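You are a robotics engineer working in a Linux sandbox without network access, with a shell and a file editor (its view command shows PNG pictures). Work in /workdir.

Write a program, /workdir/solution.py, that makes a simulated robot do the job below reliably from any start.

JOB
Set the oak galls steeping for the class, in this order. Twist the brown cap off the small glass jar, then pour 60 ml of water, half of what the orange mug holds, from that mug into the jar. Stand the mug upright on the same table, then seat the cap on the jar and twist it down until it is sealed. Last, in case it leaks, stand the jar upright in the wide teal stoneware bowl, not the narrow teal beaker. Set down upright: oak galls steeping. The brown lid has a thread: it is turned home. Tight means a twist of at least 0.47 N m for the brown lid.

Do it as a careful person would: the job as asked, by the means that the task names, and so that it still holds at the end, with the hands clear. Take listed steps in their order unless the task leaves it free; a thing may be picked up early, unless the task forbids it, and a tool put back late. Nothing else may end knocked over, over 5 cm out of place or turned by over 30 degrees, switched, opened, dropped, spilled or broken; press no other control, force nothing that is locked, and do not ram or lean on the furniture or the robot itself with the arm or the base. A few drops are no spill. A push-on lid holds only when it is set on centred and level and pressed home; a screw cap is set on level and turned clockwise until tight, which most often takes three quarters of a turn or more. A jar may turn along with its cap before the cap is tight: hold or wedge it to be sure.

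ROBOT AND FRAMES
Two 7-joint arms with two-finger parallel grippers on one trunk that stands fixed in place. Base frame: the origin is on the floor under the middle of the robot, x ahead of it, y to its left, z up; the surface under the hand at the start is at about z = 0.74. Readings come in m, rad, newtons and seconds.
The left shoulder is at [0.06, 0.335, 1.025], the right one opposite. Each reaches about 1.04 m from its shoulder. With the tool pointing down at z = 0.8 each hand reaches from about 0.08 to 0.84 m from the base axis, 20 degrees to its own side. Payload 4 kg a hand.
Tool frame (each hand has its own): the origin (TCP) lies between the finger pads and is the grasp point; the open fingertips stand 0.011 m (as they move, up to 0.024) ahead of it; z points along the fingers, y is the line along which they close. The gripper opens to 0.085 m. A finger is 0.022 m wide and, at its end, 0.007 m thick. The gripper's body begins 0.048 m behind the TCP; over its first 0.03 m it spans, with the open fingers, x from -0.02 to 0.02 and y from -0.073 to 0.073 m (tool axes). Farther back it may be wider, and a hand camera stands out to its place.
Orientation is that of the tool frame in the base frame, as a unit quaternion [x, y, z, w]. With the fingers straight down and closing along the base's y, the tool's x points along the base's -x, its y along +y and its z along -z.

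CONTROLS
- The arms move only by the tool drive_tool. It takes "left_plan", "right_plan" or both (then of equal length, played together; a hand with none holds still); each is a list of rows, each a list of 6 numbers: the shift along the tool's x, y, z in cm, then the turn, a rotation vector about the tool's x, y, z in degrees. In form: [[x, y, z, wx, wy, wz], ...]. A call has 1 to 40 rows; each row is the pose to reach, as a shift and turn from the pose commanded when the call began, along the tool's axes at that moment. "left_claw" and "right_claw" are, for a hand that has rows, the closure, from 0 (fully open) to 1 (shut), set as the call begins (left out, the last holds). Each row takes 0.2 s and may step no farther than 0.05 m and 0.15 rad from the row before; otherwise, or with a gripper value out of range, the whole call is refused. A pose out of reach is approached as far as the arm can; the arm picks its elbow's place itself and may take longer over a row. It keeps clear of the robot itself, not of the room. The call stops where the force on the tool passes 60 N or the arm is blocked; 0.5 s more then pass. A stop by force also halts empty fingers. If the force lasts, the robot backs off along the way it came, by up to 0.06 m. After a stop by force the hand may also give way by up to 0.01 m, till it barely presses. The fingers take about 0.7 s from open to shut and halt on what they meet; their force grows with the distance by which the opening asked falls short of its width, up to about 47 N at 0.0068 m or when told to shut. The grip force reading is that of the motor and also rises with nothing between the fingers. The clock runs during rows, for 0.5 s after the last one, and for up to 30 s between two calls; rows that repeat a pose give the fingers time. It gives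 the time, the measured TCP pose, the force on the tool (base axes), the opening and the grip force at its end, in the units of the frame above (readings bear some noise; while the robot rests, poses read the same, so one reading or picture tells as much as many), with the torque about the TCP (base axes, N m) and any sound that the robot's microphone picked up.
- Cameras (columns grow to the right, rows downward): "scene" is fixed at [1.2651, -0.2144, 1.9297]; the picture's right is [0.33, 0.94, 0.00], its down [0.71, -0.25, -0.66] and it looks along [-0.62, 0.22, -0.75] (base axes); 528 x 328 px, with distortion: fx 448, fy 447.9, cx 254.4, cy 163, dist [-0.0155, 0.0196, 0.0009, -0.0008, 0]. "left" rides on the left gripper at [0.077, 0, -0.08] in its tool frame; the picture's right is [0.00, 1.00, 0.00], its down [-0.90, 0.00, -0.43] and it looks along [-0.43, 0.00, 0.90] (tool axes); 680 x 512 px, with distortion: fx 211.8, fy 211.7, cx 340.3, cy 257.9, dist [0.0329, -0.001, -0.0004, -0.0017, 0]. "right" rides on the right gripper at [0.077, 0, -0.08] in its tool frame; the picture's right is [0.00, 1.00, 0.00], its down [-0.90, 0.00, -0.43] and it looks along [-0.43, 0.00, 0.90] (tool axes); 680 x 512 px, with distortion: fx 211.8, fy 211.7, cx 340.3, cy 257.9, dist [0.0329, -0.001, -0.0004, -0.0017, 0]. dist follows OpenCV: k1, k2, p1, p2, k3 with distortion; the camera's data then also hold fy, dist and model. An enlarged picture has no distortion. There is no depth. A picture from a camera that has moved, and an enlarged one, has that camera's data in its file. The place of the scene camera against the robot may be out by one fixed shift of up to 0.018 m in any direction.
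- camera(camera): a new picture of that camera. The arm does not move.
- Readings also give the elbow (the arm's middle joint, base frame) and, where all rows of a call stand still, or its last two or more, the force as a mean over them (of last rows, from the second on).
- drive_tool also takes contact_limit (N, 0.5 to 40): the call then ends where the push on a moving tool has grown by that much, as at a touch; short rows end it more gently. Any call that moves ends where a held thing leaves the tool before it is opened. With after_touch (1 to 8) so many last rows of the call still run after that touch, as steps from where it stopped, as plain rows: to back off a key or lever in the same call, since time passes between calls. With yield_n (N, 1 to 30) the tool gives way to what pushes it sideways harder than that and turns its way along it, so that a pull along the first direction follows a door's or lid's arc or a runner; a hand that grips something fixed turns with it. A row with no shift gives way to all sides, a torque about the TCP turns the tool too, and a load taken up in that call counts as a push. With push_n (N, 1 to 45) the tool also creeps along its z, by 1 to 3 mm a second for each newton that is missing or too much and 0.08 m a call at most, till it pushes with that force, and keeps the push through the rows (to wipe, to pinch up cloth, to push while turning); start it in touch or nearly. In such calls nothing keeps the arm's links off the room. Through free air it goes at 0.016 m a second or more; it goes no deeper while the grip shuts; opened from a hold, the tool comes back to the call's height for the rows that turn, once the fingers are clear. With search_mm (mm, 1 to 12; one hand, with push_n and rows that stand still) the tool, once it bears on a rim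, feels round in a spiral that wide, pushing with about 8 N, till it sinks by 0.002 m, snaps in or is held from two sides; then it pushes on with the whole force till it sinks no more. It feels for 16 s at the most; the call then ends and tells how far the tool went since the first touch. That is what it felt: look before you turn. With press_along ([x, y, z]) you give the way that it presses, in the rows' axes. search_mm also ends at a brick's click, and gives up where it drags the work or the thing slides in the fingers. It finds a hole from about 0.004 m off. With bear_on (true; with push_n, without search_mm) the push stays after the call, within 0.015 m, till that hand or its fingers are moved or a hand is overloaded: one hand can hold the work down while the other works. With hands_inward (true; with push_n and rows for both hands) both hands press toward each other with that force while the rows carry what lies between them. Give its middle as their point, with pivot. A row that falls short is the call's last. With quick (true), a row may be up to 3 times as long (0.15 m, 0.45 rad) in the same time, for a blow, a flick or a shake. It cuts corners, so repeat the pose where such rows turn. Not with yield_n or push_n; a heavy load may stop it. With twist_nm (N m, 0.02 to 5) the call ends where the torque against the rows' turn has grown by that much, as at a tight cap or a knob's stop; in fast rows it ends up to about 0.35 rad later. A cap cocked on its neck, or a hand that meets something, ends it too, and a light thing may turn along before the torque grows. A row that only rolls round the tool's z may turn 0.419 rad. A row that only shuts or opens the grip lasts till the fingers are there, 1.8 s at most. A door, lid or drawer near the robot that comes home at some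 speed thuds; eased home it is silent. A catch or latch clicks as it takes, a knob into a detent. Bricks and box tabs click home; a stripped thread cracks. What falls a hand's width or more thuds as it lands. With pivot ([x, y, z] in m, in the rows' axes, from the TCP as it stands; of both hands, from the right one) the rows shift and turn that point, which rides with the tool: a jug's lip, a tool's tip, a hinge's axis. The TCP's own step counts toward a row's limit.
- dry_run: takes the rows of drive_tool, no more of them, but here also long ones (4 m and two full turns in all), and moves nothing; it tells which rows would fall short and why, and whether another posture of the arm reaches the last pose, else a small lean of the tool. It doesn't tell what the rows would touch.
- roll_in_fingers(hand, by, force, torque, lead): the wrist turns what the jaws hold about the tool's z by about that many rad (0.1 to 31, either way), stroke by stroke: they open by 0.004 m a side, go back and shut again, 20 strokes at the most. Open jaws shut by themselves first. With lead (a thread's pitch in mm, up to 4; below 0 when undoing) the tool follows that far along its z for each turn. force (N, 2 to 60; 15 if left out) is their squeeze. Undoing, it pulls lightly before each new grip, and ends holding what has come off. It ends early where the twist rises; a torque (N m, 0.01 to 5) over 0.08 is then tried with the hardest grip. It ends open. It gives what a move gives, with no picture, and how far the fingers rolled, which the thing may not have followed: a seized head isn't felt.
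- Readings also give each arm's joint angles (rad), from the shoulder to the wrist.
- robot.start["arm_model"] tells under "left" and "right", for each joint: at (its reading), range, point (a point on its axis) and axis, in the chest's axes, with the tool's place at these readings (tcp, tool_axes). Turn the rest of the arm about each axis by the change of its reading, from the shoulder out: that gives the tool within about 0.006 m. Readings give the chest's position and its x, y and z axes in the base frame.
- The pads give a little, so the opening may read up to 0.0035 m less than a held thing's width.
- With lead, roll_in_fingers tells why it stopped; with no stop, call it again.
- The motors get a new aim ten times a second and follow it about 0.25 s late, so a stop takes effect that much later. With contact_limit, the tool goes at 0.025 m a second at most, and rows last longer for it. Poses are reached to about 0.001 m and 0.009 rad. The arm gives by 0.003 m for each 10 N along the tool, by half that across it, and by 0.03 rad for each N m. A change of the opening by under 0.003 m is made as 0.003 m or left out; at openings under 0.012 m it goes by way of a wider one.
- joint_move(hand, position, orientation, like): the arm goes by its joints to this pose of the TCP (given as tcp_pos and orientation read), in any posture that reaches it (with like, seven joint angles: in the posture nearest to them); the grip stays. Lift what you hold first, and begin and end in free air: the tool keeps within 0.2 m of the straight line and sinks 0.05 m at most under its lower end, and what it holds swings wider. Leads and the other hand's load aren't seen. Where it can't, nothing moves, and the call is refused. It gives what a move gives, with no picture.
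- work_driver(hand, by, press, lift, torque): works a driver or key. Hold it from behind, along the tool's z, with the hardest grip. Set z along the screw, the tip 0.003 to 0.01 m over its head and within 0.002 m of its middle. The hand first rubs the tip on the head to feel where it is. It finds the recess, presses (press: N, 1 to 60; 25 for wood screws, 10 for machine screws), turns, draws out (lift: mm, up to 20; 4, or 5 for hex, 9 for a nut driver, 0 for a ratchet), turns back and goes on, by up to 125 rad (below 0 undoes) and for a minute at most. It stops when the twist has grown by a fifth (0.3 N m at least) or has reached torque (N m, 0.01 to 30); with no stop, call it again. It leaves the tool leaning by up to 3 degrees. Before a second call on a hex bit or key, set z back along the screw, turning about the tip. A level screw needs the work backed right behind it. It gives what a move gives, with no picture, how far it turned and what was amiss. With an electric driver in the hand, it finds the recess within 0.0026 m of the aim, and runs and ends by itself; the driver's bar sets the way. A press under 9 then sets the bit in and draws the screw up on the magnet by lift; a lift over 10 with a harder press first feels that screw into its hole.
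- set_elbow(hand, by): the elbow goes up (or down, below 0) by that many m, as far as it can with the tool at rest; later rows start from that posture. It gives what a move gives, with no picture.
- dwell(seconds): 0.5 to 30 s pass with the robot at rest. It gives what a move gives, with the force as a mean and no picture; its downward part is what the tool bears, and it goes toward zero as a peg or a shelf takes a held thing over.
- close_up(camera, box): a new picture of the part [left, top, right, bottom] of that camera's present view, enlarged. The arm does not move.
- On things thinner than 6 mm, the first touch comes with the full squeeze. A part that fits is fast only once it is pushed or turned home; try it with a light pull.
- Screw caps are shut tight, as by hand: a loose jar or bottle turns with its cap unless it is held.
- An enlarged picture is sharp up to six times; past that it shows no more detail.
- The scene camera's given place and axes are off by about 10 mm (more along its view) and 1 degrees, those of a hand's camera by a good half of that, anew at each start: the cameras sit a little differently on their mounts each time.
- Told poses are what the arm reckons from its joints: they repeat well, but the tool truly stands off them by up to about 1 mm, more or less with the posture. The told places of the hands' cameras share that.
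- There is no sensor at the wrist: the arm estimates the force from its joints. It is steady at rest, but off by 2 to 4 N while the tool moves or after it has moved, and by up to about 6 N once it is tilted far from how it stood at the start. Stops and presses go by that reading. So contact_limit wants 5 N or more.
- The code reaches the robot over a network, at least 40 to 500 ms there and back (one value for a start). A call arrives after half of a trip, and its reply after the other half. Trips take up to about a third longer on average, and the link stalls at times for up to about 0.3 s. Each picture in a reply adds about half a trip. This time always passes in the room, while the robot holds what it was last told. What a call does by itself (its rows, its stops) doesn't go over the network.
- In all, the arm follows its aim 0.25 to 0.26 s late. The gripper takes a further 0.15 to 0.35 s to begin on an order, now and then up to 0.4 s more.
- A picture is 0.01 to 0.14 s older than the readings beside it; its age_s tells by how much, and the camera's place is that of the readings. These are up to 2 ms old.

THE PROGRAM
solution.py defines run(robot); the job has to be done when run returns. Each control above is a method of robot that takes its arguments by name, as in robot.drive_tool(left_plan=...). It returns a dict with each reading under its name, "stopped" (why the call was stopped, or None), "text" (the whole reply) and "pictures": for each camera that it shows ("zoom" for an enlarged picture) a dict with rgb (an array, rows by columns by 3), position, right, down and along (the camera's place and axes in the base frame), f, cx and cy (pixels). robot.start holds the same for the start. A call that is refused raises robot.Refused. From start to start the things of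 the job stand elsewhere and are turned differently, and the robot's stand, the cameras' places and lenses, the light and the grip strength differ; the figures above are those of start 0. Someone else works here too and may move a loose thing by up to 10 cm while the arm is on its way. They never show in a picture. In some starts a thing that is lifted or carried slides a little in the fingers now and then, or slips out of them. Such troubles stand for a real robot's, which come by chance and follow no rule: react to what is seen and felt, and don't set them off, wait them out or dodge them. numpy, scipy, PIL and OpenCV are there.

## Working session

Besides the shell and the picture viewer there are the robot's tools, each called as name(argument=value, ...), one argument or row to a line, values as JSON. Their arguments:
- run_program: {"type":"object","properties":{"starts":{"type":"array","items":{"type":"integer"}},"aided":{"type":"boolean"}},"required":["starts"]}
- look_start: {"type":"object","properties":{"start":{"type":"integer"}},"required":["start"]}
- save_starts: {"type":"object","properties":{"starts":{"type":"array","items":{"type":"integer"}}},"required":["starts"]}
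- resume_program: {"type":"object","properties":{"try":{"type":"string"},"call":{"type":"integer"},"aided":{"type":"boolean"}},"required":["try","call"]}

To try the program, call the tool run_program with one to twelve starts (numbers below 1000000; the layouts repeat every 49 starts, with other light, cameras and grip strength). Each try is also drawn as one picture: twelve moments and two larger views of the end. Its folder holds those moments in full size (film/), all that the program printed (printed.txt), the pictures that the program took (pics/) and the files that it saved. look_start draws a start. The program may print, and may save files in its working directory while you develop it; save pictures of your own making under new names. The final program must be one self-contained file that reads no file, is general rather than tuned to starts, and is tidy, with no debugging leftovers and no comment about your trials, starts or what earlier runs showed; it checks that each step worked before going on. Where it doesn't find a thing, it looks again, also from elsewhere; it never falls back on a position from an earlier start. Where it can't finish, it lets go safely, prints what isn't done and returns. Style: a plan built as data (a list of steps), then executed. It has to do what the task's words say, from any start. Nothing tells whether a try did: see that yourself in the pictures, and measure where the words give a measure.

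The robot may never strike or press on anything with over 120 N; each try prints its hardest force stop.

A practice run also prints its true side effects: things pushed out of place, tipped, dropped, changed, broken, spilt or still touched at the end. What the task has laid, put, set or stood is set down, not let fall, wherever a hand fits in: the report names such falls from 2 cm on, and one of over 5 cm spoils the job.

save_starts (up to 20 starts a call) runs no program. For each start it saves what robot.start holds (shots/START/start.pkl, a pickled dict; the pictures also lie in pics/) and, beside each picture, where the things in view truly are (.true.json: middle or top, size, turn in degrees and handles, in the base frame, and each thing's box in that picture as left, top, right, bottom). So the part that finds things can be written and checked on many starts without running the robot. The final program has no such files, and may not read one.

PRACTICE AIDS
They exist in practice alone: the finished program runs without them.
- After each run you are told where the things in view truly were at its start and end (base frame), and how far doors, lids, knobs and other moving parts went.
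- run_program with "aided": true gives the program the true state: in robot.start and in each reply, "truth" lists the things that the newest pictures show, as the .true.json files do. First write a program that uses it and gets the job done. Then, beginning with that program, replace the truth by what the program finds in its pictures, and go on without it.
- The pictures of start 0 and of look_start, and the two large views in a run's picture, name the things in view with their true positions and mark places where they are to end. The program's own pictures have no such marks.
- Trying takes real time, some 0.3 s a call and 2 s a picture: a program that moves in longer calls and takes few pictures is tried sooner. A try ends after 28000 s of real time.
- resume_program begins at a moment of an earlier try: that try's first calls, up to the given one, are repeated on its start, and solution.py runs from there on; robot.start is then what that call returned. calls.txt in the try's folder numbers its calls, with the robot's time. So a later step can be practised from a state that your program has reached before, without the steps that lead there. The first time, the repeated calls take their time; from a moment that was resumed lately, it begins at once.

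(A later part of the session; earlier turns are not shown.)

```bash
cd /workdir; wc -l dev/main.py dev/tail.py; sed -n 1,400p dev/main.py
```

```text
  877 dev/main.py
   63 dev/tail.py
  940 total
"""Set the oak galls steeping: uncap the jar, pour 60 ml from the mug into it, seal it and stand it in the bowl.

The right hand works the cap and carries the jar. The left hand holds the jar against the twist and works the mug.
Everything is found with the hand cameras. Lengths are in metres, angles in degrees and volumes in millilitres.
"""
import itertools
from collections import namedtuple
from contextlib import contextmanager

import cv2
import numpy as np
from numpy.linalg import norm
from scipy.ndimage import gaussian_filter1d
from scipy.optimize import brentq, least_squares
from scipy.spatial.transform import Rotation

# ---------------------------------------------------------------- The job and its things

DOSE = 60
DOSE_TOLERANCE = 6
SEALING_TORQUE = 0.8        # N m; the job asks for 0.47 at least
THREAD_PITCH = 0.003

# A thing is known by a level circle on it, its rim. `edge` is the colour change across that rim, if it has one.
# `reach` is how far it sticks out from its axis; `sweep` is the same with the hand that carries it.
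Thing = namedtuple("Thing", "name rim_z rim_radius edge reach sweep grip_z width")
CAPPED_JAR = Thing("jar", 0.8405, 0.0293, None, 0.035, 0.055, 0.8485, 0.059)
OPEN_JAR = Thing("jar", 0.8235, 0.0297, (-1, 2, -1), 0.035, 0.085, 0.800, 0.069)
CAP = Thing("cap", 0.755, 0.0293, None, 0.030, 0.055, 0.7625, 0.059)
MUG = Thing("mug", 0.835, 0.0384, (1, 0, -1), 0.078, 0.085, 0.810, 0.0775)
BOWL = Thing("bowl", 0.830, 0.0675, None, 0.070, None, None, None)

TABLE_Z = 0.74
JAR_MOUTH_Z = 0.838
CAP_SEAT_Z = 0.8515         # the height of the hand when the cap in it rests on the start of the thread
BOWL_FLOOR = 0.007
MUG_BORE = 0.0355
MUG_FLOOR_Z = 0.7468

WORK_AREA = np.array([[0.30, -0.33], [0.49, 0.30]])     # the clear strip of table in front of the robot
CLUTTER_CORNER = np.array([0.60, -0.10])                # easel and yarn stand beyond it and to its left
JAR_STATION = np.array([0.46, 0.05])
MUG_STATION = np.array([0.315, 0.10])
HANDLE_HEADING = 150
CAP_YAW = -40               # the right hand carries the cap at this yaw and tightens it from there
STROKE = 100

SHOULDER = np.array([0.06, 0.335, 1.025])
HOVER = 0.11                # a hand waits and looks from this far above its grip
SAFE_Z = 0.92               # an empty hand clears all things of the job from here up
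VIEWPOINTS = [              # x, y, z, yaw and lean of the left hand for wide pictures; the right hand mirrors them
    (0.46, 0.27, 1.05, 40, -20),
    (0.38, 0.14, 1.08, 25, 0),
    (0.42, 0.12, 1.00, 110, 20),
    (0.43, 0.10, 1.04, 200, -10),
    (0.42, 0.27, 1.00, 290, 15),
]


class Setback(Exception):
    """A step did not go as planned and may be tried again."""


def heading(degrees):
    return np.stack([np.cos(np.radians(degrees)), np.sin(np.radians(degrees))], -1)


def bearing(vector):
    return np.degrees(np.arctan2(vector[1], vector[0]))


def wrap(degrees, period=360):
    return (degrees + period / 2) % period - period / 2


def at_height(xy, z):
    """Points from level positions and heights that broadcast against each other."""
    return np.stack(np.broadcast_arrays(xy[..., 0], xy[..., 1], z), -1)


def grid(low, high, step):
    return np.stack(np.meshgrid(np.arange(low[0], high[0], step), np.arange(low[1], high[1], step), indexing="ij"), -1)


# ---------------------------------------------------------------- Seeing

class View:
    """A picture with the geometry of its camera, corrected for how the camera really sits on its mount."""

    def __init__(self, picture, mount_error=np.zeros(6)):
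        axes = np.array([picture["right"], picture["down"], picture["along"]]).T
        self.rgb = picture["rgb"].astype(np.float32)
        self.origin = picture["position"] + axes @ mount_error[:3]
        self.axes = axes @ Rotation.from_rotvec(mount_error[3:]).as_matrix()
        self.focal = np.array([picture["f"], picture.get("fy", picture["f"])])
        self.centre = np.array([picture["cx"], picture["cy"]])
        self.distortion = picture.get("dist", np.zeros(5))

    def pixels(self, points):
        local = (points - self.origin) @ self.axes
        x, y = np.moveaxis(np.clip(local[..., :2] / np.maximum(local[..., 2:], 1e-3), -2.5, 2.5), -1, 0)
        k1, k2, p1, p2, k3 = self.distortion
        r2 = x * x + y * y
        gain = 1 + r2 * (k1 + r2 * (k2 + r2 * k3))
        bent = x * gain + 2 * p1 * x * y + p2 * (r2 + 2 * x * x), y * gain + p1 * (r2 + 2 * y * y) + 2 * p2 * x * y
        return np.stack(bent, -1) * self.focal + self.centre

    def colours(self, points):
        """The colours seen at an array of points; black outside the picture."""
        where = self.pixels(points).astype(np.float32).reshape(len(points), -1, 2)
        return cv2.remap(self.rgb, where, None, cv2.INTER_LINEAR).reshape(points.shape)

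    def tones(self, points):
        """Colours on a scale on which the grain is about even from dark to bright."""
        return np.sqrt(self.colours(points) + 4)


def landmarks(view):
    """Features of the picture as if seen from straight above: their rays in the camera's axes, and signatures."""
    step = 0.0015
    points = at_height(grid(view.origin - 0.6, view.origin + 0.6, step), TABLE_Z)
    image = cv2.cvtColor(view.colours(points), cv2.COLOR_RGB2GRAY)
    inside = cv2.erode(np.uint8(image > 0), np.ones((15, 15)))
    sift = cv2.SIFT_create(4000, contrastThreshold=0.01, enable_precise_upscale=True)
    keys, signatures = sift.detectAndCompute(np.uint8(image), inside)
    rays = (points[0, 0] + step * np.array([(key.pt[1], key.pt[0], 0) for key in keys]) - view.origin) @ view.axes
    return rays / norm(rays, axis=1, keepdims=True), np.sqrt(signatures)


def calibrate(pictures):
    """The shift and turn of a hand camera on its mount with which the rays to the same landmarks meet."""
    views = [View(picture) for picture in pictures]
    rays, signatures = zip(*map(landmarks, views))
    matches = [(i, j, rays[i][best.queryIdx], rays[j][best.trainIdx])
               for i, j in itertools.combinations(range(len(views)), 2)
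               for best, second in cv2.BFMatcher().knnMatch(signatures[i], signatures[j], k=2)
               if best.distance < 0.85 * second.distance]
    first, second, ray_a, ray_b = map(np.array, zip(*matches))
    off_the_hand = norm(ray_a - ray_b, axis=1) > 0.03
    told_origins, told_axes = np.array([view.origin for view in views]), np.array([view.axes for view in views])

    def meet(error):
        """By what angle the two rays of each match miss each other, and at what height they come closest."""
        origins, axes = told_origins + told_axes @ error[:3], told_axes @ Rotation.from_rotvec(error[3:]).as_matrix()
        a, b = np.einsum("nij,nj->ni", axes[first], ray_a), np.einsum("nij,nj->ni", axes[second], ray_b)
        base, normal = origins[second] - origins[first], np.cross(a, b)
        miss = (normal * base).sum(1) / np.hypot(norm(np.cross(base, a), axis=1), norm(np.cross(base, b), axis=1))
        distance = (np.cross(base, b) * normal).sum(1) / (normal * normal).sum(1)
        return miss, origins[first, 2] + distance * a[:, 2]

    error, usual = np.zeros(6), np.array([0.01, 0.01, 0.02, 0.02, 0.02, 0.02])
    for noise in (0.02, 0.008, 0.003, 0.0015, 0.0015):
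        miss, height = meet(error)
        good = off_the_hand & (abs(miss) < 4 * noise) & (height > -0.3) & (height < 1.0)
        error = least_squares(lambda e: np.r_[meet(e)[0][good] / noise, e / usual], error,
                              x_scale=usual, loss="cauchy").x
    if good.sum() < 100:
        raise Setback("the pictures have too little in common to calibrate a camera")
    return error


def rim_evidence(view, thing, places, step):
    """For each place of a grid, how well the edges around it line up to the thing's rim: about 1 at best."""
    colours = view.colours(at_height(places, thing.rim_z))
    seen = cv2.erode(np.uint8(colours.max(-1) > 0), np.ones((9, 9)))
    gx, gy = np.gradient(cv2.GaussianBlur(np.sqrt(colours + 4), (0, 0), 0.8), axis=(0, 1))
    if thing.edge is None:
        power = cv2.GaussianBlur((gx * gx + gy * gy).sum(-1), (0, 0), 1)
        order, slope = 2, ((gx + 1j * gy) ** 2).sum(-1) / (power + 0.02)
    else:
        order, slope = 1, (gx + 1j * gy) @ thing.edge
        slope /= np.hypot(abs(slope), 0.1)
    size = int(thing.rim_radius / step) + 5
    x, y = np.mgrid[-size:size + 1, -size:size + 1]
    ring = np.exp(-0.5 * ((np.hypot(x, y) - thing.rim_radius / step) / 0.9) ** 2)
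    ring = ring / ring.sum() * np.exp(1j * order * np.arctan2(y, x))
    return cv2.filter2D(slope.real * seen, -1, ring.real) + cv2.filter2D(slope.imag * seen, -1, ring.imag)


def best_place(evidence, places, taken):
    """The place with the most evidence, away from those taken by other things; None if none is convincing."""
    for other in taken:
        evidence = np.where(norm(places - other, axis=-1) < 0.06, 0, evidence)
    best = np.unravel_index(evidence.argmax(), evidence.shape)
    return places[best] if evidence[best] > 0.4 else None


def spot(views, thing, taken):
    """Where on the table several wide views agree that the thing stands."""
    places = grid((0.15, -0.55), (0.88, 0.50), 0.002)
    evidence = [cv2.dilate(rim_evidence(view, thing, places, 0.002), np.ones((3, 3))) for view in views]
    agreed = np.sort(evidence, 0)[-max(2, len(views) // 3):].mean(0)
    return best_place(cv2.GaussianBlur(agreed, (0, 0), 1), places, taken)


def fit_rim(view, thing, centre):
    """The centre and the apparent radius of the rim, from the sharpest edge along each of its spokes."""
    spokes, radius = heading(np.arange(0, 360, 3)), thing.rim_radius
    for band in (0.004, 0.0025, 0.002):
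        radii = radius + np.arange(-band - 0.001, band + 0.001, 0.0001)
        tones = view.tones(at_height(centre + spokes[:, None] * radii[:, None], thing.rim_z))
        change = np.gradient(cv2.GaussianBlur(tones, (0, 0), sigmaX=3, sigmaY=0.7), axis=1)[:, 10:-10]
        strength = norm(change, axis=-1) if thing.edge is None else change @ thing.edge
        edge = centre + spokes * radii[10 + strength.argmax(1), None]
        *centre, radius = least_squares(lambda c: norm(edge - c[:2], axis=1) - c[2], np.r_[centre, radius],
                                        x_scale=0.001, loss="cauchy", f_scale=0.0005).x
    return np.array(centre), radius


def locate(view, thing, near, taken):
    """The exact place of the thing in a close view; None if it is not there."""
    places = grid(near - 0.15, near + 0.15, 0.001)
    rough = best_place(rim_evidence(view, thing, places, 0.001), places, taken)
    return None if rough is None else fit_rim(view, thing, rough)[0]


def handle_heading(views, centre):
    """The way the mug's handle points: where a warm-coloured strap with two parallel edges leaves the mug."""
    ways = np.arange(360)[:, None, None]
    out, across = np.arange(0.051, 0.0705, 0.001)[:, None], np.arange(-0.009, 0.0091, 0.0005)
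    top = np.interp(out, [0.048, 0.058, 0.065, 0.070], [0.818, 0.816, 0.810, 0.800])
    points = at_height(centre + heading(ways) * out[..., None] + heading(ways + 90) * across[:, None], top)
    scores = []
    for view in views:
        tones = view.tones(points)
        sideways, lengthways = tones[:, 1:, 4:] - tones[:, 1:, :-4], 2 * np.diff(tones, axis=1)[:, :, 2:-2]
        size = np.sqrt((sideways ** 2 + lengthways ** 2).sum(-1, keepdims=True))
        line = norm((sideways / (size + 1)).mean(1), axis=-1)
        red, green, blue = np.median(tones[:, :, 10:-10], axis=(1, 2)).T
        scores.append(np.minimum(line[:, :6].max(1), line[:, -6:].max(1)) * (red > 1.1 * blue) * (green > 1.04 * blue))
    return float(gaussian_filter1d(np.sort(scores, 0)[-3:].mean(0), 2, mode="wrap").argmax())


def water_in_mug(view, centre):
    """The volume in the mug, from the height at which its warm-toned far wall gives way to grey water."""
    centre, radius = fit_rim(view, MUG, centre)
    far_wall = heading(bearing(centre - view.origin[:2]) + np.arange(-40, 41)) * MUG_BORE * radius / MUG.rim_radius
    heights = np.arange(0.82, MUG_FLOOR_Z, -0.0001)
    warmth = np.log(view.colours(at_height(centre + far_wall, heights[:, None])) + 10).mean(1) @ (1, -0.5, -0.5)
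    level = heights[gaussian_filter1d(warmth, 8, order=1).argmin()]
    return 1e6 * np.pi * MUG_BORE ** 2 * (level - MUG_FLOOR_Z)


# ---------------------------------------------------------------- Poses and planning
# A pose is [x, y, z, yaw, lean, tip]. With all angles 0 the fingers point down and close along y. Yaw turns the hand
# about the vertical and counts whole turns, lean swings it about the closing line, and tip rolls it sideways.

def pose(xy, z, yaw, lean=0, tip=0):
    return np.array([*xy, z, yaw, lean, tip], float)


def turn_of(stance):
    return Rotation.from_euler("ZXY", [stance[3], stance[5], 180 + stance[4]], degrees=True)


def raised(stance, by):
    return stance + [0, 0, by, 0, 0, 0]


def backed(stance, by):
    return stance - np.r_[turn_of(stance).apply([0, 0, by]), 0, 0, 0]


def apart(one, other, distance, angle):
    return norm((one - other)[:3]) > distance or norm((one - other)[3:]) > angle


def between(start, goal, step=0.04, turn=7):
    """Evenly spaced poses that lead from the start to the goal."""
    count = max(1, norm((goal - start)[:3]) / step, abs((goal - start)[3:]).sum() / turn)
    return list(np.linspace(start, goal, int(np.ceil(count)) + 1)[1:])


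def in_reach(side, stance):
    """Whether the arm on that side (1 left, -1 right) takes the pose with some play in its elbow and wrist."""
    wrist = backed(stance, 0.31)[:3] - SHOULDER * (1, side, 1)
    return 0.255 < norm(wrist) < 0.71 and 25 < side * (stance[3] - bearing(wrist)) < 335


def crowding(stance, others):
    """A cost for how near the fingers, knuckles and camera come to the clutter and to other things."""
    outline = [(0, 0.055, 0), (0, -0.055, 0), (0, 0.08, -0.04), (0, -0.08, -0.04), (0.1, 0.04, -0.1), (0.1, -0.04, -0.1)]
    points = stance[:3] + turn_of(stance).apply(outline)
    depths = [(points[:, :2] - CLUTTER_CORNER).min(1) + 0.06]
    depths += [(reach + 0.02 - norm(points[:, :2] - place, axis=1)) * (points[:, 2] < 0.86) for place, reach in others]
    return ((np.maximum(depths, 0) / 0.05) ** 2).sum()


def route(start, goal, sweep, others):
    """The corners of the shortest way along the table that keeps clear of the other things; None if there is none."""
    entry = np.clip(start, *WORK_AREA)
    ways = [[start, entry, via, goal] for via in [(entry + goal) / 2, *grid(*WORK_AREA, 0.02).reshape(-1, 2)]]
    for way in sorted(ways, key=lambda way: norm(np.diff(way, axis=0), axis=1).sum()):
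        points = np.concatenate(np.linspace(way[:-1], way[1:], 20))
        if all(norm(points - place, axis=1).min() > min(sweep + reach, norm(start - place), norm(goal - place)) - 0.002
               for place, reach in others):
            return way
    return None


def tilt_that_keeps(volume):
    """The tilt at which the mug holds just that volume."""
    x = np.linspace(-MUG_BORE, MUG_BORE, 400)
    strips = 2 * np.sqrt(MUG_BORE ** 2 - x ** 2) * (x[1] - x[0])

    def surplus(tilt):
        depths = MUG.rim_z - MUG_FLOOR_Z - (MUG_BORE - x) * np.tan(np.radians(tilt))
        return 1e6 * strips @ np.maximum(depths, 0) - volume

    return brentq(surplus, 0, 89)


def pouring_pose(grip, mug, jar, tilt):
    """The pose that tilts the gripped mug with its lip over the jar's mouth, as low as the hand clears the jar."""
    forward = heading(grip[3] - 90)
    lip_in_hand = turn_of(grip).inv().apply(at_height(mug + MUG.rim_radius * forward, MUG.rim_z) - grip[:3])
    lip = at_height(jar - 0.006 * forward,
                    JAR_MOUTH_Z + np.interp(tilt, [0, 30, 45, 60, 74], [0.115, 0.095, 0.062, 0.037, 0.030]))
    stance = np.r_[lip, grip[3:5], tilt]
    stance[:3] -= turn_of(stance).apply(lip_in_hand)
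    return stance


# ---------------------------------------------------------------- Moving

class Arm:
    """One arm with its gripper and camera."""

    def __init__(self, robot, name, readings):
        self.robot, self.name, self.readings = robot, name, readings
        self.side = 1 if name == "left" else -1
        self.home = pose((0.40, 0.36 * self.side), 1.05, 130 * self.side)
        self.rough_yaw = 0
        self.mount_error = np.zeros(6)
        self.load = None
        self.lens = View(robot.start["pictures"][name])
        self.lens.origin = turn_of(self.pose).inv().apply(self.lens.origin - self.pose[:3])
        self.lens.axes = turn_of(self.pose).inv().as_matrix() @ self.lens.axes

    def call(self, control, **arguments):
        reply = getattr(self.robot, control)(**arguments)
        self.readings.update(reply)
        return reply

    def reading(self, name):
        return np.array(self.readings[f"{self.name}_{name}"])

    @property
    def pose(self):
        yaw, tip, lean = Rotation.from_quat(self.reading("orientation")).as_euler("ZXY", degrees=True)
        return np.r_[self.reading("tcp_pos"), self.rough_yaw + wrap(yaw - self.rough_yaw), wrap(lean - 180), tip]

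    def unwind(self):
        """Goes home with the elbow up and the wrist in the middle of its range, whatever the posture was."""
        posture = [0, 0.35, 0, 1.4, 0, 1.4, self.side * np.pi - np.radians(self.home[3])]
        self.call("joint_move", hand=self.name, position=self.home[:3].tolist(),
                  orientation=turn_of(self.home).as_quat().tolist(), like=posture)
        self.rough_yaw = self.home[3]

    def play(self, poses, **options):
        """Drives through the poses; returns whether the arm got to their end without a stop."""
        for first in range(0, len(poses), 40):
            chunk, here, back = poses[first:first + 40], self.pose[:3], turn_of(self.pose).inv()
            rows = [[*100 * back.apply(p[:3] - here), *(back * turn_of(p)).as_rotvec(degrees=True)] for p in chunk]
            reply = self.call("drive_tool", **{f"{self.name}_plan": np.array(rows).tolist()}, **options)
            self.rough_yaw = chunk[len(chunk) // 2 if reply["stopped"] else -1][3]
            if reply["stopped"] or apart(self.pose, chunk[-1], 0.012, 4):
                return False
        return True

    def follow(self, poses, **options):
        if not self.play(poses, **options):
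            raise Setback(f"the {self.name} arm stopped short ({self.readings['stopped'] or 'out of reach'})")

    def move(self, goal, step=0.04):
        self.follow(between(self.pose, goal, step))

    def feel(self, goal, step=0.005):
        """Moves slowly until the hand meets something; returns how far short of the goal that stopped it."""
        return 0 if self.play(between(self.pose, goal, step), contact_limit=8) else norm((self.pose - goal)[:3])

    def approach(self, goal):
        """Moves to the goal through what should be free air, and withdraws if it is not."""
        start = self.pose
        if self.feel(goal) > 0.002:
            self.move(start, step=0.015)
            raise Setback(f"something is in the way of the {self.name} hand")

    def travel(self, goal):
        """Goes to a pose above the table by way of the free air over the work area."""
        stops = [self.pose, goal]
        if norm((goal - self.pose)[:2]) > 0.03 or abs(goal[3] - self.pose[3]) > 15:
            high = [raised(stop, max(0, SAFE_Z - stop[2])) for stop in stops]
            stops[1:1] = [high[0], *(np.r_[min(stop[0], 0.47), stop[1:]] for stop in high), high[1]]
        self.follow([p for a, b in zip(stops, stops[1:]) if apart(a, b, 0.002, 1)
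                     for p in between(a, b, step=0.02 if self.load else 0.04)])

    def open_to(self, opening):
        claw = float(np.clip((0.0855 - opening) / 0.087, 0, 1))
        self.play([self.pose] * 2, **{f"{self.name}_claw": claw})
```

```bash
cd /workdir; sed -n 400,800p dev/main.py
```

```text
        self.play([self.pose] * 2, **{f"{self.name}_claw": claw})

    def grip(self, thing):
        """Closes on the thing with full force, but only so far that the fingers would not shut without it."""
        self.open_to(thing.width - 0.012)
        self.load = thing
        self.check_load()

    def holds(self, thing):
        return self.load is thing and abs(self.reading("grip_width") - thing.width) < 0.003

    def check_load(self):
        if not self.holds(self.load):
            raise Setback(f"the {self.name} hand has no proper hold on the {self.load.name}")

    def release(self):
        self.open_to(0.0855)
        self.load = None

    def twist(self, to_yaw, turn, **options):
        """Turns the hand about the vertical and follows the cap's thread; returns whether it got there."""
        change = to_yaw - self.pose[3]
        goal = self.pose + [0, 0, THREAD_PITCH * change / 360, change, 0, 0]
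        return self.play(between(self.pose, goal, turn=turn), **options)

    def regrip_cap(self, yaw):
        self.open_to(CAP.width + 0.013)
        self.move(pose(self.pose[:2], self.pose[2], yaw))
        self.grip(CAP)

    def scan(self, offset):
        """Wide pictures of this arm's side of the table from several places and angles."""
        pictures, lean_kept = [], self.pose[4] if self.load else 0
        for x, y, z, yaw, lean in VIEWPOINTS:
            self.travel(pose((x - offset, (y + offset) * self.side), z + offset, yaw * self.side,
                             lean_kept if self.load else lean))
            pictures.append(self.call("camera", camera=self.name)["pictures"][self.name])
        self.travel(pose(self.home[:2], *self.home[2:4], lean_kept))
        return pictures

    def close_up(self, thing, place):
        """An enlarged view of the thing's rim and its surroundings."""
        outline = at_height(place + (thing.rim_radius + 0.055) * heading(np.arange(0, 360, 30)), thing.rim_z)
        pixels = self.lens.pixels(turn_of(self.pose).inv().apply(outline - self.pose[:3]))
        box = np.clip([pixels.min(0), pixels.max(0)], 0, self.lens.rgb.shape[1::-1]).astype(int)
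        picture = self.call("close_up", camera=self.name, box=box.ravel().tolist())["pictures"]["zoom"]
        return View(picture, self.mount_error)


# ---------------------------------------------------------------- The steps

class Job:
    """The steps of the job, and what is known about the table so far."""

    def __init__(self, robot):
        readings = dict(robot.start)
        self.left, self.right = Arm(robot, "left", readings), Arm(robot, "right", readings)
        self.offsets = itertools.cycle([0, 0, 0.03, 0.05])
        self.place = {}
        self.jar = CAPPED_JAR
        self.handle = None
        self.water = None
        self.water_at_first = None
        self.dosed = False

    # Looking

    def others(self, thing):
        return [(self.place[other.name], other.reach) for other in (MUG, BOWL, CAP, self.jar)
                if other.name != thing.name and other.name in self.place]

    def find(self, thing, views):
        place = spot(views, thing, [place for place, _ in self.others(thing)])
        if place is None:
            raise Setback(f"the {thing.name} is not to be seen")
        self.place[thing.name] = place
        if thing is MUG:
            self.handle = handle_heading(views, place)

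    def glance(self, arm, thing):
        """Measures the thing from where the hand is; returns its place (None if it is not there) and the view."""
        view = arm.close_up(thing, self.place[thing.name])
        return locate(view, thing, self.place[thing.name], [place for place, _ in self.others(thing)]), view

    def confirm(self, arm, thing):
        """Checks that the thing has stayed in its place, and returns that place as seen now."""
        found, _ = self.glance(arm, thing)
        if found is None or norm(found - self.place[thing.name]) > 0.006:
            raise Setback(f"the {thing.name} is no longer where it was")
        return found

    def inspect(self, arm, thing, viewpoint):
        """Measures the thing from viewpoint(), which follows its place, until two looks agree."""
        self.make_way_for(arm)
        for _ in range(4):
            arm.travel(viewpoint())
            found, view = self.glance(arm, thing)
            if found is None:
                self.find(thing, [View(picture, arm.mount_error) for picture in arm.scan(next(self.offsets))])
                continue
            agreed = norm(found - self.place[thing.name]) < 0.008
            self.place[thing.name] = found
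            if thing is MUG:
                expected, self.handle = self.handle, handle_heading([view], found)
                agreed &= abs(wrap(self.handle - expected)) < 10
                self.water = water_in_mug(view, found)
            if agreed:
                return
        raise Setback(f"the looks at the {thing.name} do not agree")

    def survey(self):
        self.place, views = {}, []
        for arm in (self.left, self.right):
            arm.unwind()
        for arm in (self.left, self.right):
            pictures = arm.scan(next(self.offsets))
            arm.mount_error = calibrate(pictures)
            views += [View(picture, arm.mount_error) for picture in pictures]
        for thing in (MUG, BOWL, self.jar):
            self.find(thing, views)

    # Carrying

    def make_way_for(self, arm):
        other = self.left if arm is self.right else self.right
        other.travel(other.home)

    def stances(self, arm, thing, goal):
        """The best poses to take the thing from above and to set it down at the goal; the mug turns to its heading."""
        start, others = self.place[thing.name], self.others(thing)
        if thing is MUG:
            turn = wrap(HANDLE_HEADING - self.handle)
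            turns = [turn, turn - np.copysign(360, turn)]
        else:
            turns = range(-90, 91, 30)
        options = []
        for yaw, lean, turn in itertools.product(arm.side * np.arange(-30, 400, 10), (0, -20, 20), turns):
            pick, put = pose(start, thing.grip_z, yaw, lean), pose(goal, thing.grip_z, yaw + turn, lean)
            askew = abs(wrap(yaw - self.handle, 180)) if thing is MUG else 0
            if askew <= 40 and all(in_reach(arm.side, raised(p, by)) for p in (pick, put) for by in (0, HOVER)):
                effort = abs(turn) / 500 + abs(lean) / 50 + askew / 200 + abs(yaw - arm.pose[3]) / 500
                options.append((crowding(pick, others) + crowding(put, others) + effort, pick, put))
        if not options:
            raise Setback(f"the {arm.name} arm cannot reach the {thing.name} or its goal")
        return min(options, key=lambda option: option[0])[1:]

    @contextmanager
    def carrying(self, arm, thing, goal):
        """Takes the thing from above and lets it go afterwards; after a setback it is first set down safely."""
        self.inspect(arm, thing, lambda: raised(self.stances(arm, thing, goal)[0], HOVER))
        pick, put = self.stances(arm, thing, goal)
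        arm.travel(raised(pick, HOVER))
        arm.approach(pick)
        try:
            arm.grip(thing)
            yield pick, put
        except Setback:
            if arm.holds(thing) and arm.pose[2] > pick[2] + 0.02:
                arm.travel(raised(pick, HOVER))
            if arm.holds(thing):
                arm.feel(raised(arm.pose, pick[2] - arm.pose[2]))
            raise
        finally:
            self.place[thing.name] = arm.pose[:2]
            arm.release()
            arm.move(raised(arm.pose, thing.grip_z + HOVER - arm.pose[2]), step=0.02)

    def shift(self, arm, thing, goal):
        """Moves the thing to the goal: just clear of the table where there is a way, else over the other things."""
        with self.carrying(arm, thing, goal) as (pick, put):
            way = route(pick[:2], goal, thing.sweep, self.others(thing))
            if way is None:
                arm.move(raised(pick, HOVER), step=0.015)
                arm.check_load()
                arm.travel(raised(put, HOVER))
            else:
                yaws = np.interp([0, 0, 0.5, 1], [0, 1], [pick[3], put[3]])
                stops = [pose(xy, pick[2] + 0.005, yaw, pick[4]) for xy, yaw in zip(way, yaws)]
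                for start, end in zip([pick, *stops], stops):
                    if apart(start, end, 0.002, 1):
                        arm.move(end, step=0.015)
                        arm.check_load()
            arm.check_load()
            if arm.feel(put) > 0.008:
                raise Setback(f"the {thing.name} met something on its way down")

    def stations(self):
        """Where jar and mug stand for the work: side by side in reach of both hands, and clear of the bowl."""
        for aside in np.arange(0, 0.15, 0.02):
            stations = np.array([JAR_STATION, MUG_STATION]) + (0, aside)
            if norm(stations - self.place["bowl"], axis=1).min() > 0.16:
                break
        return stations

    def misplaced(self):
        """Those of mug and jar that, as far as is known, are not at their stations."""
        jar_station, mug_station = self.stations()
        turned = abs(wrap(self.handle - HANDLE_HEADING)) > 15 and not self.dosed
        mug_off = norm(self.place["mug"] - mug_station) > 0.02 or turned
        return [MUG] * bool(mug_off) + [self.jar] * bool(norm(self.place["jar"] - jar_station) > 0.015)

    def check_arranged(self):
        for thing in self.misplaced():
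            raise Setback(f"the {thing.name} is not at its station")

    def arrange(self):
        """Brings mug and jar to their stations; the jar gives way first if it blocks the mug."""
        jar_station, mug_station = self.stations()
        mug, bowl = self.place["mug"], self.place["bowl"]
        jar_arm = self.right if self.jar is CAPPED_JAR else self.left

        def lets_mug_by(jar):
            return norm(jar - mug_station) > 0.125 and route(mug, mug_station, MUG.sweep,
                                                             [(jar, self.jar.reach), (bowl, BOWL.reach)])

        if MUG in self.misplaced():
            if not lets_mug_by(self.place["jar"]):
                spots = sorted([jar_station, *grid(*WORK_AREA, 0.02).reshape(-1, 2)], key=lambda s: norm(s - jar_station))
                free = [s for s in spots if norm(s - np.array([mug, mug_station, bowl]), axis=1).min() > 0.14]
                self.shift(jar_arm, self.jar, next(filter(lets_mug_by, free), free[0]))
            self.shift(self.left, MUG, mug_station)
            self.inspect_mug()
        if self.misplaced() == [self.jar]:
            self.shift(jar_arm, self.jar, jar_station)
        self.check_arranged()

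    # Working at the stations

    def over_jar(self):
        return pose(self.place["jar"], CAPPED_JAR.grip_z + HOVER, CAP_YAW)

    def over_cap(self):
        return pose(self.place["cap"], CAP.grip_z + HOVER, CAP_YAW)

    def inspect_mug(self):
        self.inspect(self.left, MUG, lambda: pose(self.place["mug"], MUG.grip_z + HOVER, HANDLE_HEADING - 90))

    @contextmanager
    def beside(self, grip, gap):
        """Keeps the left hand ready, a gap behind a grip from the side, and withdraws it afterwards."""
        arm, ready = self.left, backed(grip, gap)
        upright = pose(ready[:2], 0.96, ready[3])
        arm.travel(upright)
        arm.move(raised(ready, 0.12))
        try:
            arm.approach(ready)
            yield
        finally:
            if arm.load:
                arm.release()
            if arm.pose[2] < ready[2] + 0.01:
                arm.move(ready, step=0.01)
            arm.move(raised(ready, 0.12), step=0.03)
            arm.move(upright)

    @contextmanager
    def jar_held(self):
        """Holds the jar's body with the left hand. The right hand starts above it and ends empty and clear."""
        self.inspect(self.right, self.jar, self.over_jar)
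        self.check_arranged()
        self.make_way_for(self.left)
        grip = backed(pose(self.place["jar"], 0.779, 270, -60), 0.008)
        with self.beside(grip, 0.05):
            try:
                self.right.travel(self.over_jar())
                self.confirm(self.right, self.jar)
                self.left.approach(grip)
                self.left.grip(OPEN_JAR)
                self.place["jar"] = self.confirm(self.right, self.jar)
                yield
            finally:
                if self.jar is OPEN_JAR and self.right.load:
                    self.lay_cap_down()
                self.right.release()
                self.right.travel(self.right.home)

    def cap_place(self):
        """The spot of the table in front of the right hand that is farthest from the other things."""
        spots = grid((0.32, -0.26), (0.49, -0.09), 0.02).reshape(-1, 2)
        return max(spots, key=lambda spot: min(norm(spot - place) - reach for place, reach in self.others(CAP)))

    def lay_cap_down(self):
        self.place["cap"] = self.cap_place()
        self.right.travel(self.over_cap())
        if self.right.holds(CAP):
            self.right.feel(pose(self.place["cap"], CAP.grip_z - 0.001, CAP_YAW))

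    def unscrew(self):
        """With the jar held and the right hand around the cap: twists the cap off and lifts it."""
        arm = self.right
        for _ in range(5):
            arm.regrip_cap(CAP_YAW - STROKE)
            if not arm.twist(CAP_YAW, turn=7):
                raise Setback("the cap does not turn")
        seat = arm.pose
        if arm.feel(raised(seat, 0.03)) > 0.002:
            arm.move(seat, step=0.005)
            raise Setback("the cap has not come free")
        arm.check_load()
        self.jar = OPEN_JAR

    def uncap(self):
        if self.jar is CAPPED_JAR:
            self.arrange()
            with self.jar_held():
                self.right.approach(raised(self.over_jar(), -HOVER))
                self.unscrew()
        self.inspect(self.right, CAP, self.over_cap)

    def pour_once(self, keep):
        """Takes the mug with one finger through its handle, pours all but `keep` and stands it where it stood."""
        mug, jar, arm = self.place["mug"], self.place["jar"], self.left
        grip = backed(pose(mug, 0.793, self.handle - 90, 75), 0.003)
        brink = tilt_that_keeps(self.water) - 5

        def tilts(start, end, step):
            count = int(np.ceil(abs(end - start) / step)) + 1
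            return [pouring_pose(grip, mug, jar, tilt) for tilt in np.linspace(start, end, count)[1:]]

        def rim_in_hand():
            carried = (arm.pose - grip)[:3]
            lifted, expected = MUG._replace(rim_z=MUG.rim_z + carried[2]), mug + carried[:2]
            found = locate(arm.close_up(lifted, expected), lifted, expected, [])
            if found is None:
                raise Setback("the mug is not to be seen in the hand")
            return found - expected

        self.right.travel(pose(jar + (-0.04, -0.22), 0.98, -15))
        with self.beside(grip, 0.065):
            self.confirm(arm, MUG)
            self.confirm(self.right, OPEN_JAR)
            arm.approach(grip)
            arm.grip(MUG)
            last_drop, rim = tilt_that_keeps(keep) + arm.pose[5], rim_in_hand()
            try:
                arm.move(raised(grip, 0.12), step=0.015)
                arm.check_load()
                arm.move(pouring_pose(grip, mug, jar, 0), step=0.015)
                if norm(rim_in_hand() - rim) > 0.004:
                    raise Setback("the mug has slid in the fingers")
                arm.follow(tilts(0, brink, 3))
                arm.check_load()
                self.confirm(self.right, OPEN_JAR)
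                flow = tilts(brink, last_drop, 4)
                arm.follow(flow + flow[-1:] * 20 + tilts(last_drop, brink - 12, 6))
            finally:
                if arm.pose[5] > 3:
                    arm.play(tilts(arm.pose[5], 0, 3))
                if norm((arm.pose - grip)[:2]) > 0.005:
                    arm.play(between(arm.pose, raised(grip, 0.12), step=0.015))
                arm.feel(raised(grip, -0.001))

    def pour(self):
        for _ in range(3):
            self.inspect(self.right, self.jar, self.over_jar)
            self.inspect_mug()
            if self.misplaced():
                self.arrange()
                continue
            self.water_at_first = self.water_at_first or self.water
            if self.water_at_first - self.water < DOSE - DOSE_TOLERANCE:
                self.pour_once(max(5, self.water_at_first - DOSE))
                self.inspect_mug()
            poured = self.water_at_first - self.water
            if poured >= DOSE - DOSE_TOLERANCE:
                self.dosed = True
                print(f"Poured {poured:.0f} ml of {self.water_at_first:.0f} ml, by the level in the mug.")
                return
        raise Setback("the jar has not had its dose yet")

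    def seat_cap(self):
        """Takes the cap from the table and lowers it onto the neck, where it must rest on the start of the thread."""
        arm = self.right
        arm.travel(self.over_cap())
        centre = self.confirm(arm, CAP)
        arm.approach(pose(centre, CAP.grip_z, CAP_YAW))
        del self.place["cap"]
        arm.grip(CAP)
        seat = pose(self.place["jar"] + arm.pose[:2] - centre, CAP_SEAT_Z, CAP_YAW)
        arm.travel(raised(seat, 0.04))
        arm.check_load()
        arm.move(raised(seat, 0.02), step=0.01)
        arm.feel(raised(seat, -0.008), step=0.002)
        if abs(arm.pose[2] - seat[2]) > 0.004 or not arm.holds(CAP):
            raise Setback("the cap does not settle on the neck")
        arm.move(raised(arm.pose, -0.001))
        self.jar = CAPPED_JAR

    def screw_down(self):
        """Turns the cap clockwise, stroke by stroke, until it resists; returns how far it turned."""
        arm, turned = self.right, 0
        for _ in range(7):
            free = arm.twist(CAP_YAW - STROKE, turn=2.6, twist_nm=SEALING_TORQUE)
            turned += CAP_YAW - arm.pose[3]
            if not free:
                return turned
            arm.regrip_cap(CAP_YAW)
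        raise Setback("the cap does not get tight")

    def seal(self):
        """Seats the cap and tightens it until a fresh grip no longer turns it."""
```

```bash
cd /workdir; cat dev/tail.py; cat dev/sm.sh; cat dev/show.py; cat dev/looks.py; ls runs | tail -40; ls
```

```text
# ======== dev harness (not part of the final program)
import pickle as _pk, traceback as _tb, time as _time
_LOG=open('log.txt','w')
np.set_printoptions(precision=4,suppress=True,linewidth=250)
def log(*a): _LOG.write(' '.join(str(x) for x in a)+'\n'); _LOG.flush()
_print=print
def print(*a): log('##',*a); _print(*[str(x)[:110] for x in a])
TR={}; _N=[0]; _GL=[]; _SV=[]
def _truth(n):
    if n=='mug' and 'mug' in TR: return np.array(TR['mug']['centre'][:2])-0.018*heading(TR['mug']['yaw'])
    k={'jar':'oak gall jar','bowl':'stoneware bowl','cap':'brown lid'}.get(n)
    return np.array(TR[k]['centre'][:2]) if k in TR else np.full(2,np.nan)
class _Proxy:
    def __init__(s,r): s.r=r; s.start=r.start; s.Refused=r.Refused; s.up(r.start)
    def up(s,rep):
        for t in rep.get('truth') or []: TR[t['name']]=t
    def __getattr__(s,name):
        def f(**k):
            _N[0]+=1
            rep=getattr(s.r,name)(**k); s.up(rep)
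            if name in('drive_tool','joint_move'):
                h='left' if 'left_plan' in k or k.get('hand')=='left' else 'right'
                o={a:(len(b) if 'plan' in a else round(b,2) if isinstance(b,float) else b) for a,b in k.items() if a not in('position','orientation','like')}
                y,t,l=Rotation.from_quat(rep[h+'_orientation']).as_euler('ZXY',degrees=True)
                snd=[x for x in rep['text'].split('\n') if 'sound' in x or 'heard' in x or 'fall short' in x or 'fell short' in x]
                log(f"{_N[0]} t{rep['time']:.0f}",o,rep[h+'_tcp_pos'],f"y{y:.1f} l{wrap(l-180):.1f} t{t:.1f} F{rep[h+'_contact_force']} Mz{rep[h+'_moment'][2]} w{rep[h+'_grip_width']} q{np.round(rep[h+'_joint angles'],2).tolist()}",rep['stopped'] or '',*snd)
            return rep
        return f
_bp=best_place
def best_place(evidence,places,taken):
    r=_bp(evidence,places,taken); e=evidence.copy()
    for o in taken: e[norm(places-o,axis=-1)<0.06]=0
    b=np.unravel_index(e.argmax(),e.shape); top=e[b]; e[norm(places-places[b],axis=-1)<0.015]=0
    log(f"   evidence {top:.2f} next {e.max():.2f} at {places[b]}"); return r
_loc=locate
def locate(view,thing,near,taken):
    r=_loc(view,thing,near,taken); t=_truth(thing.name)
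    log(f"   LOC {_N[0]} {thing.name} z{thing.rim_z} ->",r,'err',None if r is None else np.round((r-t)*1000,1),'moved',None if r is None else np.round((r-near)*1000,1))
    _GL.append(dict(n=_N[0],thing=tuple(thing),near=near,truth=t,found=r,origin=view.origin,axes=view.axes,focal=view.focal,centre=view.centre,png=cv2.imencode('.png',np.uint8(view.rgb))[1]))
    return r
_hh=handle_heading
def handle_heading(v,c):
    r=_hh(v,c); log('   handle',r,'true',TR.get('mug',{}).get('yaw')); return r
_wm=water_in_mug
def water_in_mug(v,c):
    r=_wm(v,c); log('   water %.1f'%r); return r
_cal=calibrate
def calibrate(p):
    r=_cal(p); log('   cal',np.round(r*1000,1)); _SV.append(dict(cal=r,truth=dict(TR),pics=[{**q,'rgb':cv2.imencode('.png',q['rgb'])[1]} for q in p])); return r
def _wrapstep(s):
    def f(job):
        log('== STEP',s.what); t=_time.process_time()
        try: s.action(job)
        finally: log('   cpu %.1f'%(_time.process_time()-t),{k:(v['centre'],v['yaw'],v['tilt']) for k,v in TR.items() if k in('mug','oak gall jar','brown lid','stoneware bowl')})
    return s._replace(action=f)
PLAN=[_wrapstep(s) for s in PLAN]
_run=run
def run(robot):
    try: _run(_Proxy(robot))
    except Exception: log(_tb.format_exc()); raise
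    finally: _pk.dump(_GL,open('looks.pkl','wb')); _pk.dump(_SV,open('survey.pkl','wb'))
#!/bin/bash
# sm.sh run [pattern]: short view of a log
sed -E 's/ q\[[^]]*\]//; s/the force on the tool changed by as much as was asked.*/TOUCH/; s/the torque grew by the amount asked.*/TORQUE/' /workdir/runs/$1/log.txt | grep -E "${2:-.}" | cut -c1-${3:-190}
from looks import *
# show.py ncols run:n ...
L={}
ims=[]
for a in sys.argv[2:]:
    r,n=a.split(':')
    if r not in L: L[r]={d['n']:d for d in load(r)}
    for k in n.split(','):
        im=np.uint8(L[r][int(k)]['view'].rgb)[...,::-1]; h=400
        im=cv2.resize(im,(int(im.shape[1]*h/im.shape[0]),h)); cv2.putText(im,r[4:]+':'+k,(5,16),0,0.5,(0,255,255),1); ims.append(im)
n=int(sys.argv[1]); rows=[np.hstack(ims[i:i+n]) for i in range(0,len(ims),n)]
W=max(r.shape[1] for r in rows)
cv2.imwrite('/workdir/dev/m.png',np.vstack([np.pad(r,((0,0),(0,W-r.shape[1]),(0,0))) for r in rows]))
import pickle,sys,numpy as np,cv2,glob
sys.path.insert(0,'/workdir/dev')
import main as M
def view_of(d):
    v=M.View.__new__(M.View); v.rgb=cv2.imdecode(d['png'],1).astype(np.float32); v.origin=d['origin']; v.axes=d['axes']; v.focal=d['focal']; v.centre=d['centre']; v.distortion=np.zeros(5); return v
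def load(pat):
    out=[]
    for f in sorted(glob.glob(f'/workdir/runs/{pat}/looks.pkl')):
        for d in pickle.load(open(f,'rb')):
            d['run']=f.split('/')[-2]; d['view']=view_of(d); out.append(d)
    return out
013_start21
013_start28
013_start6
013_start9
014_start2
015_start10
016_start2
017_start14
018_start14
019_start14
020_start14
021_start14
022_start14
023_start14
024_start14
025_start14
026_start14
027_start0
028_start1
028_start11
028_start12
028_start17
028_start21
028_start31
028_start33
028_start38
028_start42
028_start44
028_start45
028_start48
029_start0
029_start14
030_start0
030_start14
031_start1
031_start10
031_start2
031_start28
031_start45
031_start6
dev
pics
runs
shots
solution.py
start0
```

```bash
cd /workdir; sed -n 798,880p dev/main.py
```

```text
    def seal(self):
        """Seats the cap and tightens it until a fresh grip no longer turns it."""
        arm = self.right
        self.arrange()
        if self.jar is OPEN_JAR:
            self.inspect(arm, CAP, self.over_cap)
            if crowding(raised(self.over_cap(), -HOVER), self.others(CAP)) > 0 or self.place["cap"][1] > -0.08:
                self.shift(arm, CAP, self.cap_place())
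                self.inspect(arm, CAP, self.over_cap)
        with self.jar_held():
            if self.jar is OPEN_JAR:
                self.seat_cap()
                if self.screw_down() < 150:
                    self.unscrew()
                    raise Setback("the cap jammed on its thread")
            else:
                arm.approach(raised(self.over_jar(), -HOVER))
            for _ in range(3):
                arm.regrip_cap(CAP_YAW)
                if self.screw_down() < 20:
                    self.left.check_load()
                    return
            raise Setback("the cap does not stay tight")

    def stand_in_bowl(self):
        arm, floor_z = self.right, CAPPED_JAR.grip_z + BOWL_FLOOR
        if norm(self.place["jar"] - self.place["bowl"]) > 0.02:
            with self.carrying(arm, CAPPED_JAR, self.place["bowl"]) as (pick, put):
                arm.move(raised(pick, HOVER), step=0.015)
                arm.check_load()
                self.inspect(arm, BOWL, lambda: pose(self.place["bowl"], floor_z + HOVER, *put[3:5]))
                arm.check_load()
                arm.move(pose(self.place["bowl"], floor_z + HOVER, *put[3:5]))
                if arm.feel(pose(self.place["bowl"], floor_z - 0.002, *put[3:5])) > 0.008:
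                    raise Setback("the jar met something on its way into the bowl")
                arm.check_load()
        standing = CAPPED_JAR._replace(rim_z=CAPPED_JAR.rim_z + BOWL_FLOOR)
        found = locate(arm.close_up(standing, self.place["bowl"]), standing, self.place["bowl"], [])
        if found is None or norm(found - self.place["bowl"]) > 0.015:
            raise Setback("the jar is not seen standing in the bowl")

    def clear_hands(self):
        for arm in (self.left, self.right):
            arm.travel(arm.home)


# ---------------------------------------------------------------- The plan

Step = namedtuple("Step", "what action tries")
PLAN = [
    Step("find the jar, the mug and the bowl", Job.survey, 3),
    Step("set mug and jar side by side", Job.arrange, 8),
    Step("twist the cap off the jar", Job.uncap, 4),
    Step("pour 60 ml into the jar and stand the mug upright", Job.pour, 8),
    Step("seat the cap and twist it tight", Job.seal, 5),
    Step("stand the jar in the bowl", Job.stand_in_bowl, 5),
]
WITHDRAWAL = Step("take the hands clear", Job.clear_hands, 3)


def succeeds(step, job, refusal):
    for _ in range(step.tries):
        try:
            step.action(job)
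            return True
        except (Setback, refusal) as trouble:
            print(f"Setback in '{step.what}': {trouble}")
    return False


def run(robot):
    job = Job(robot)
    remaining = list(itertools.dropwhile(lambda step: succeeds(step, job, robot.Refused), PLAN))
    if not succeeds(WITHDRAWAL, job, robot.Refused):
        remaining.append(WITHDRAWAL)
    if remaining:
        print("Not done: " + "; ".join(step.what for step in remaining) + ".")
    else:
        print("The oak galls are steeping.")
```

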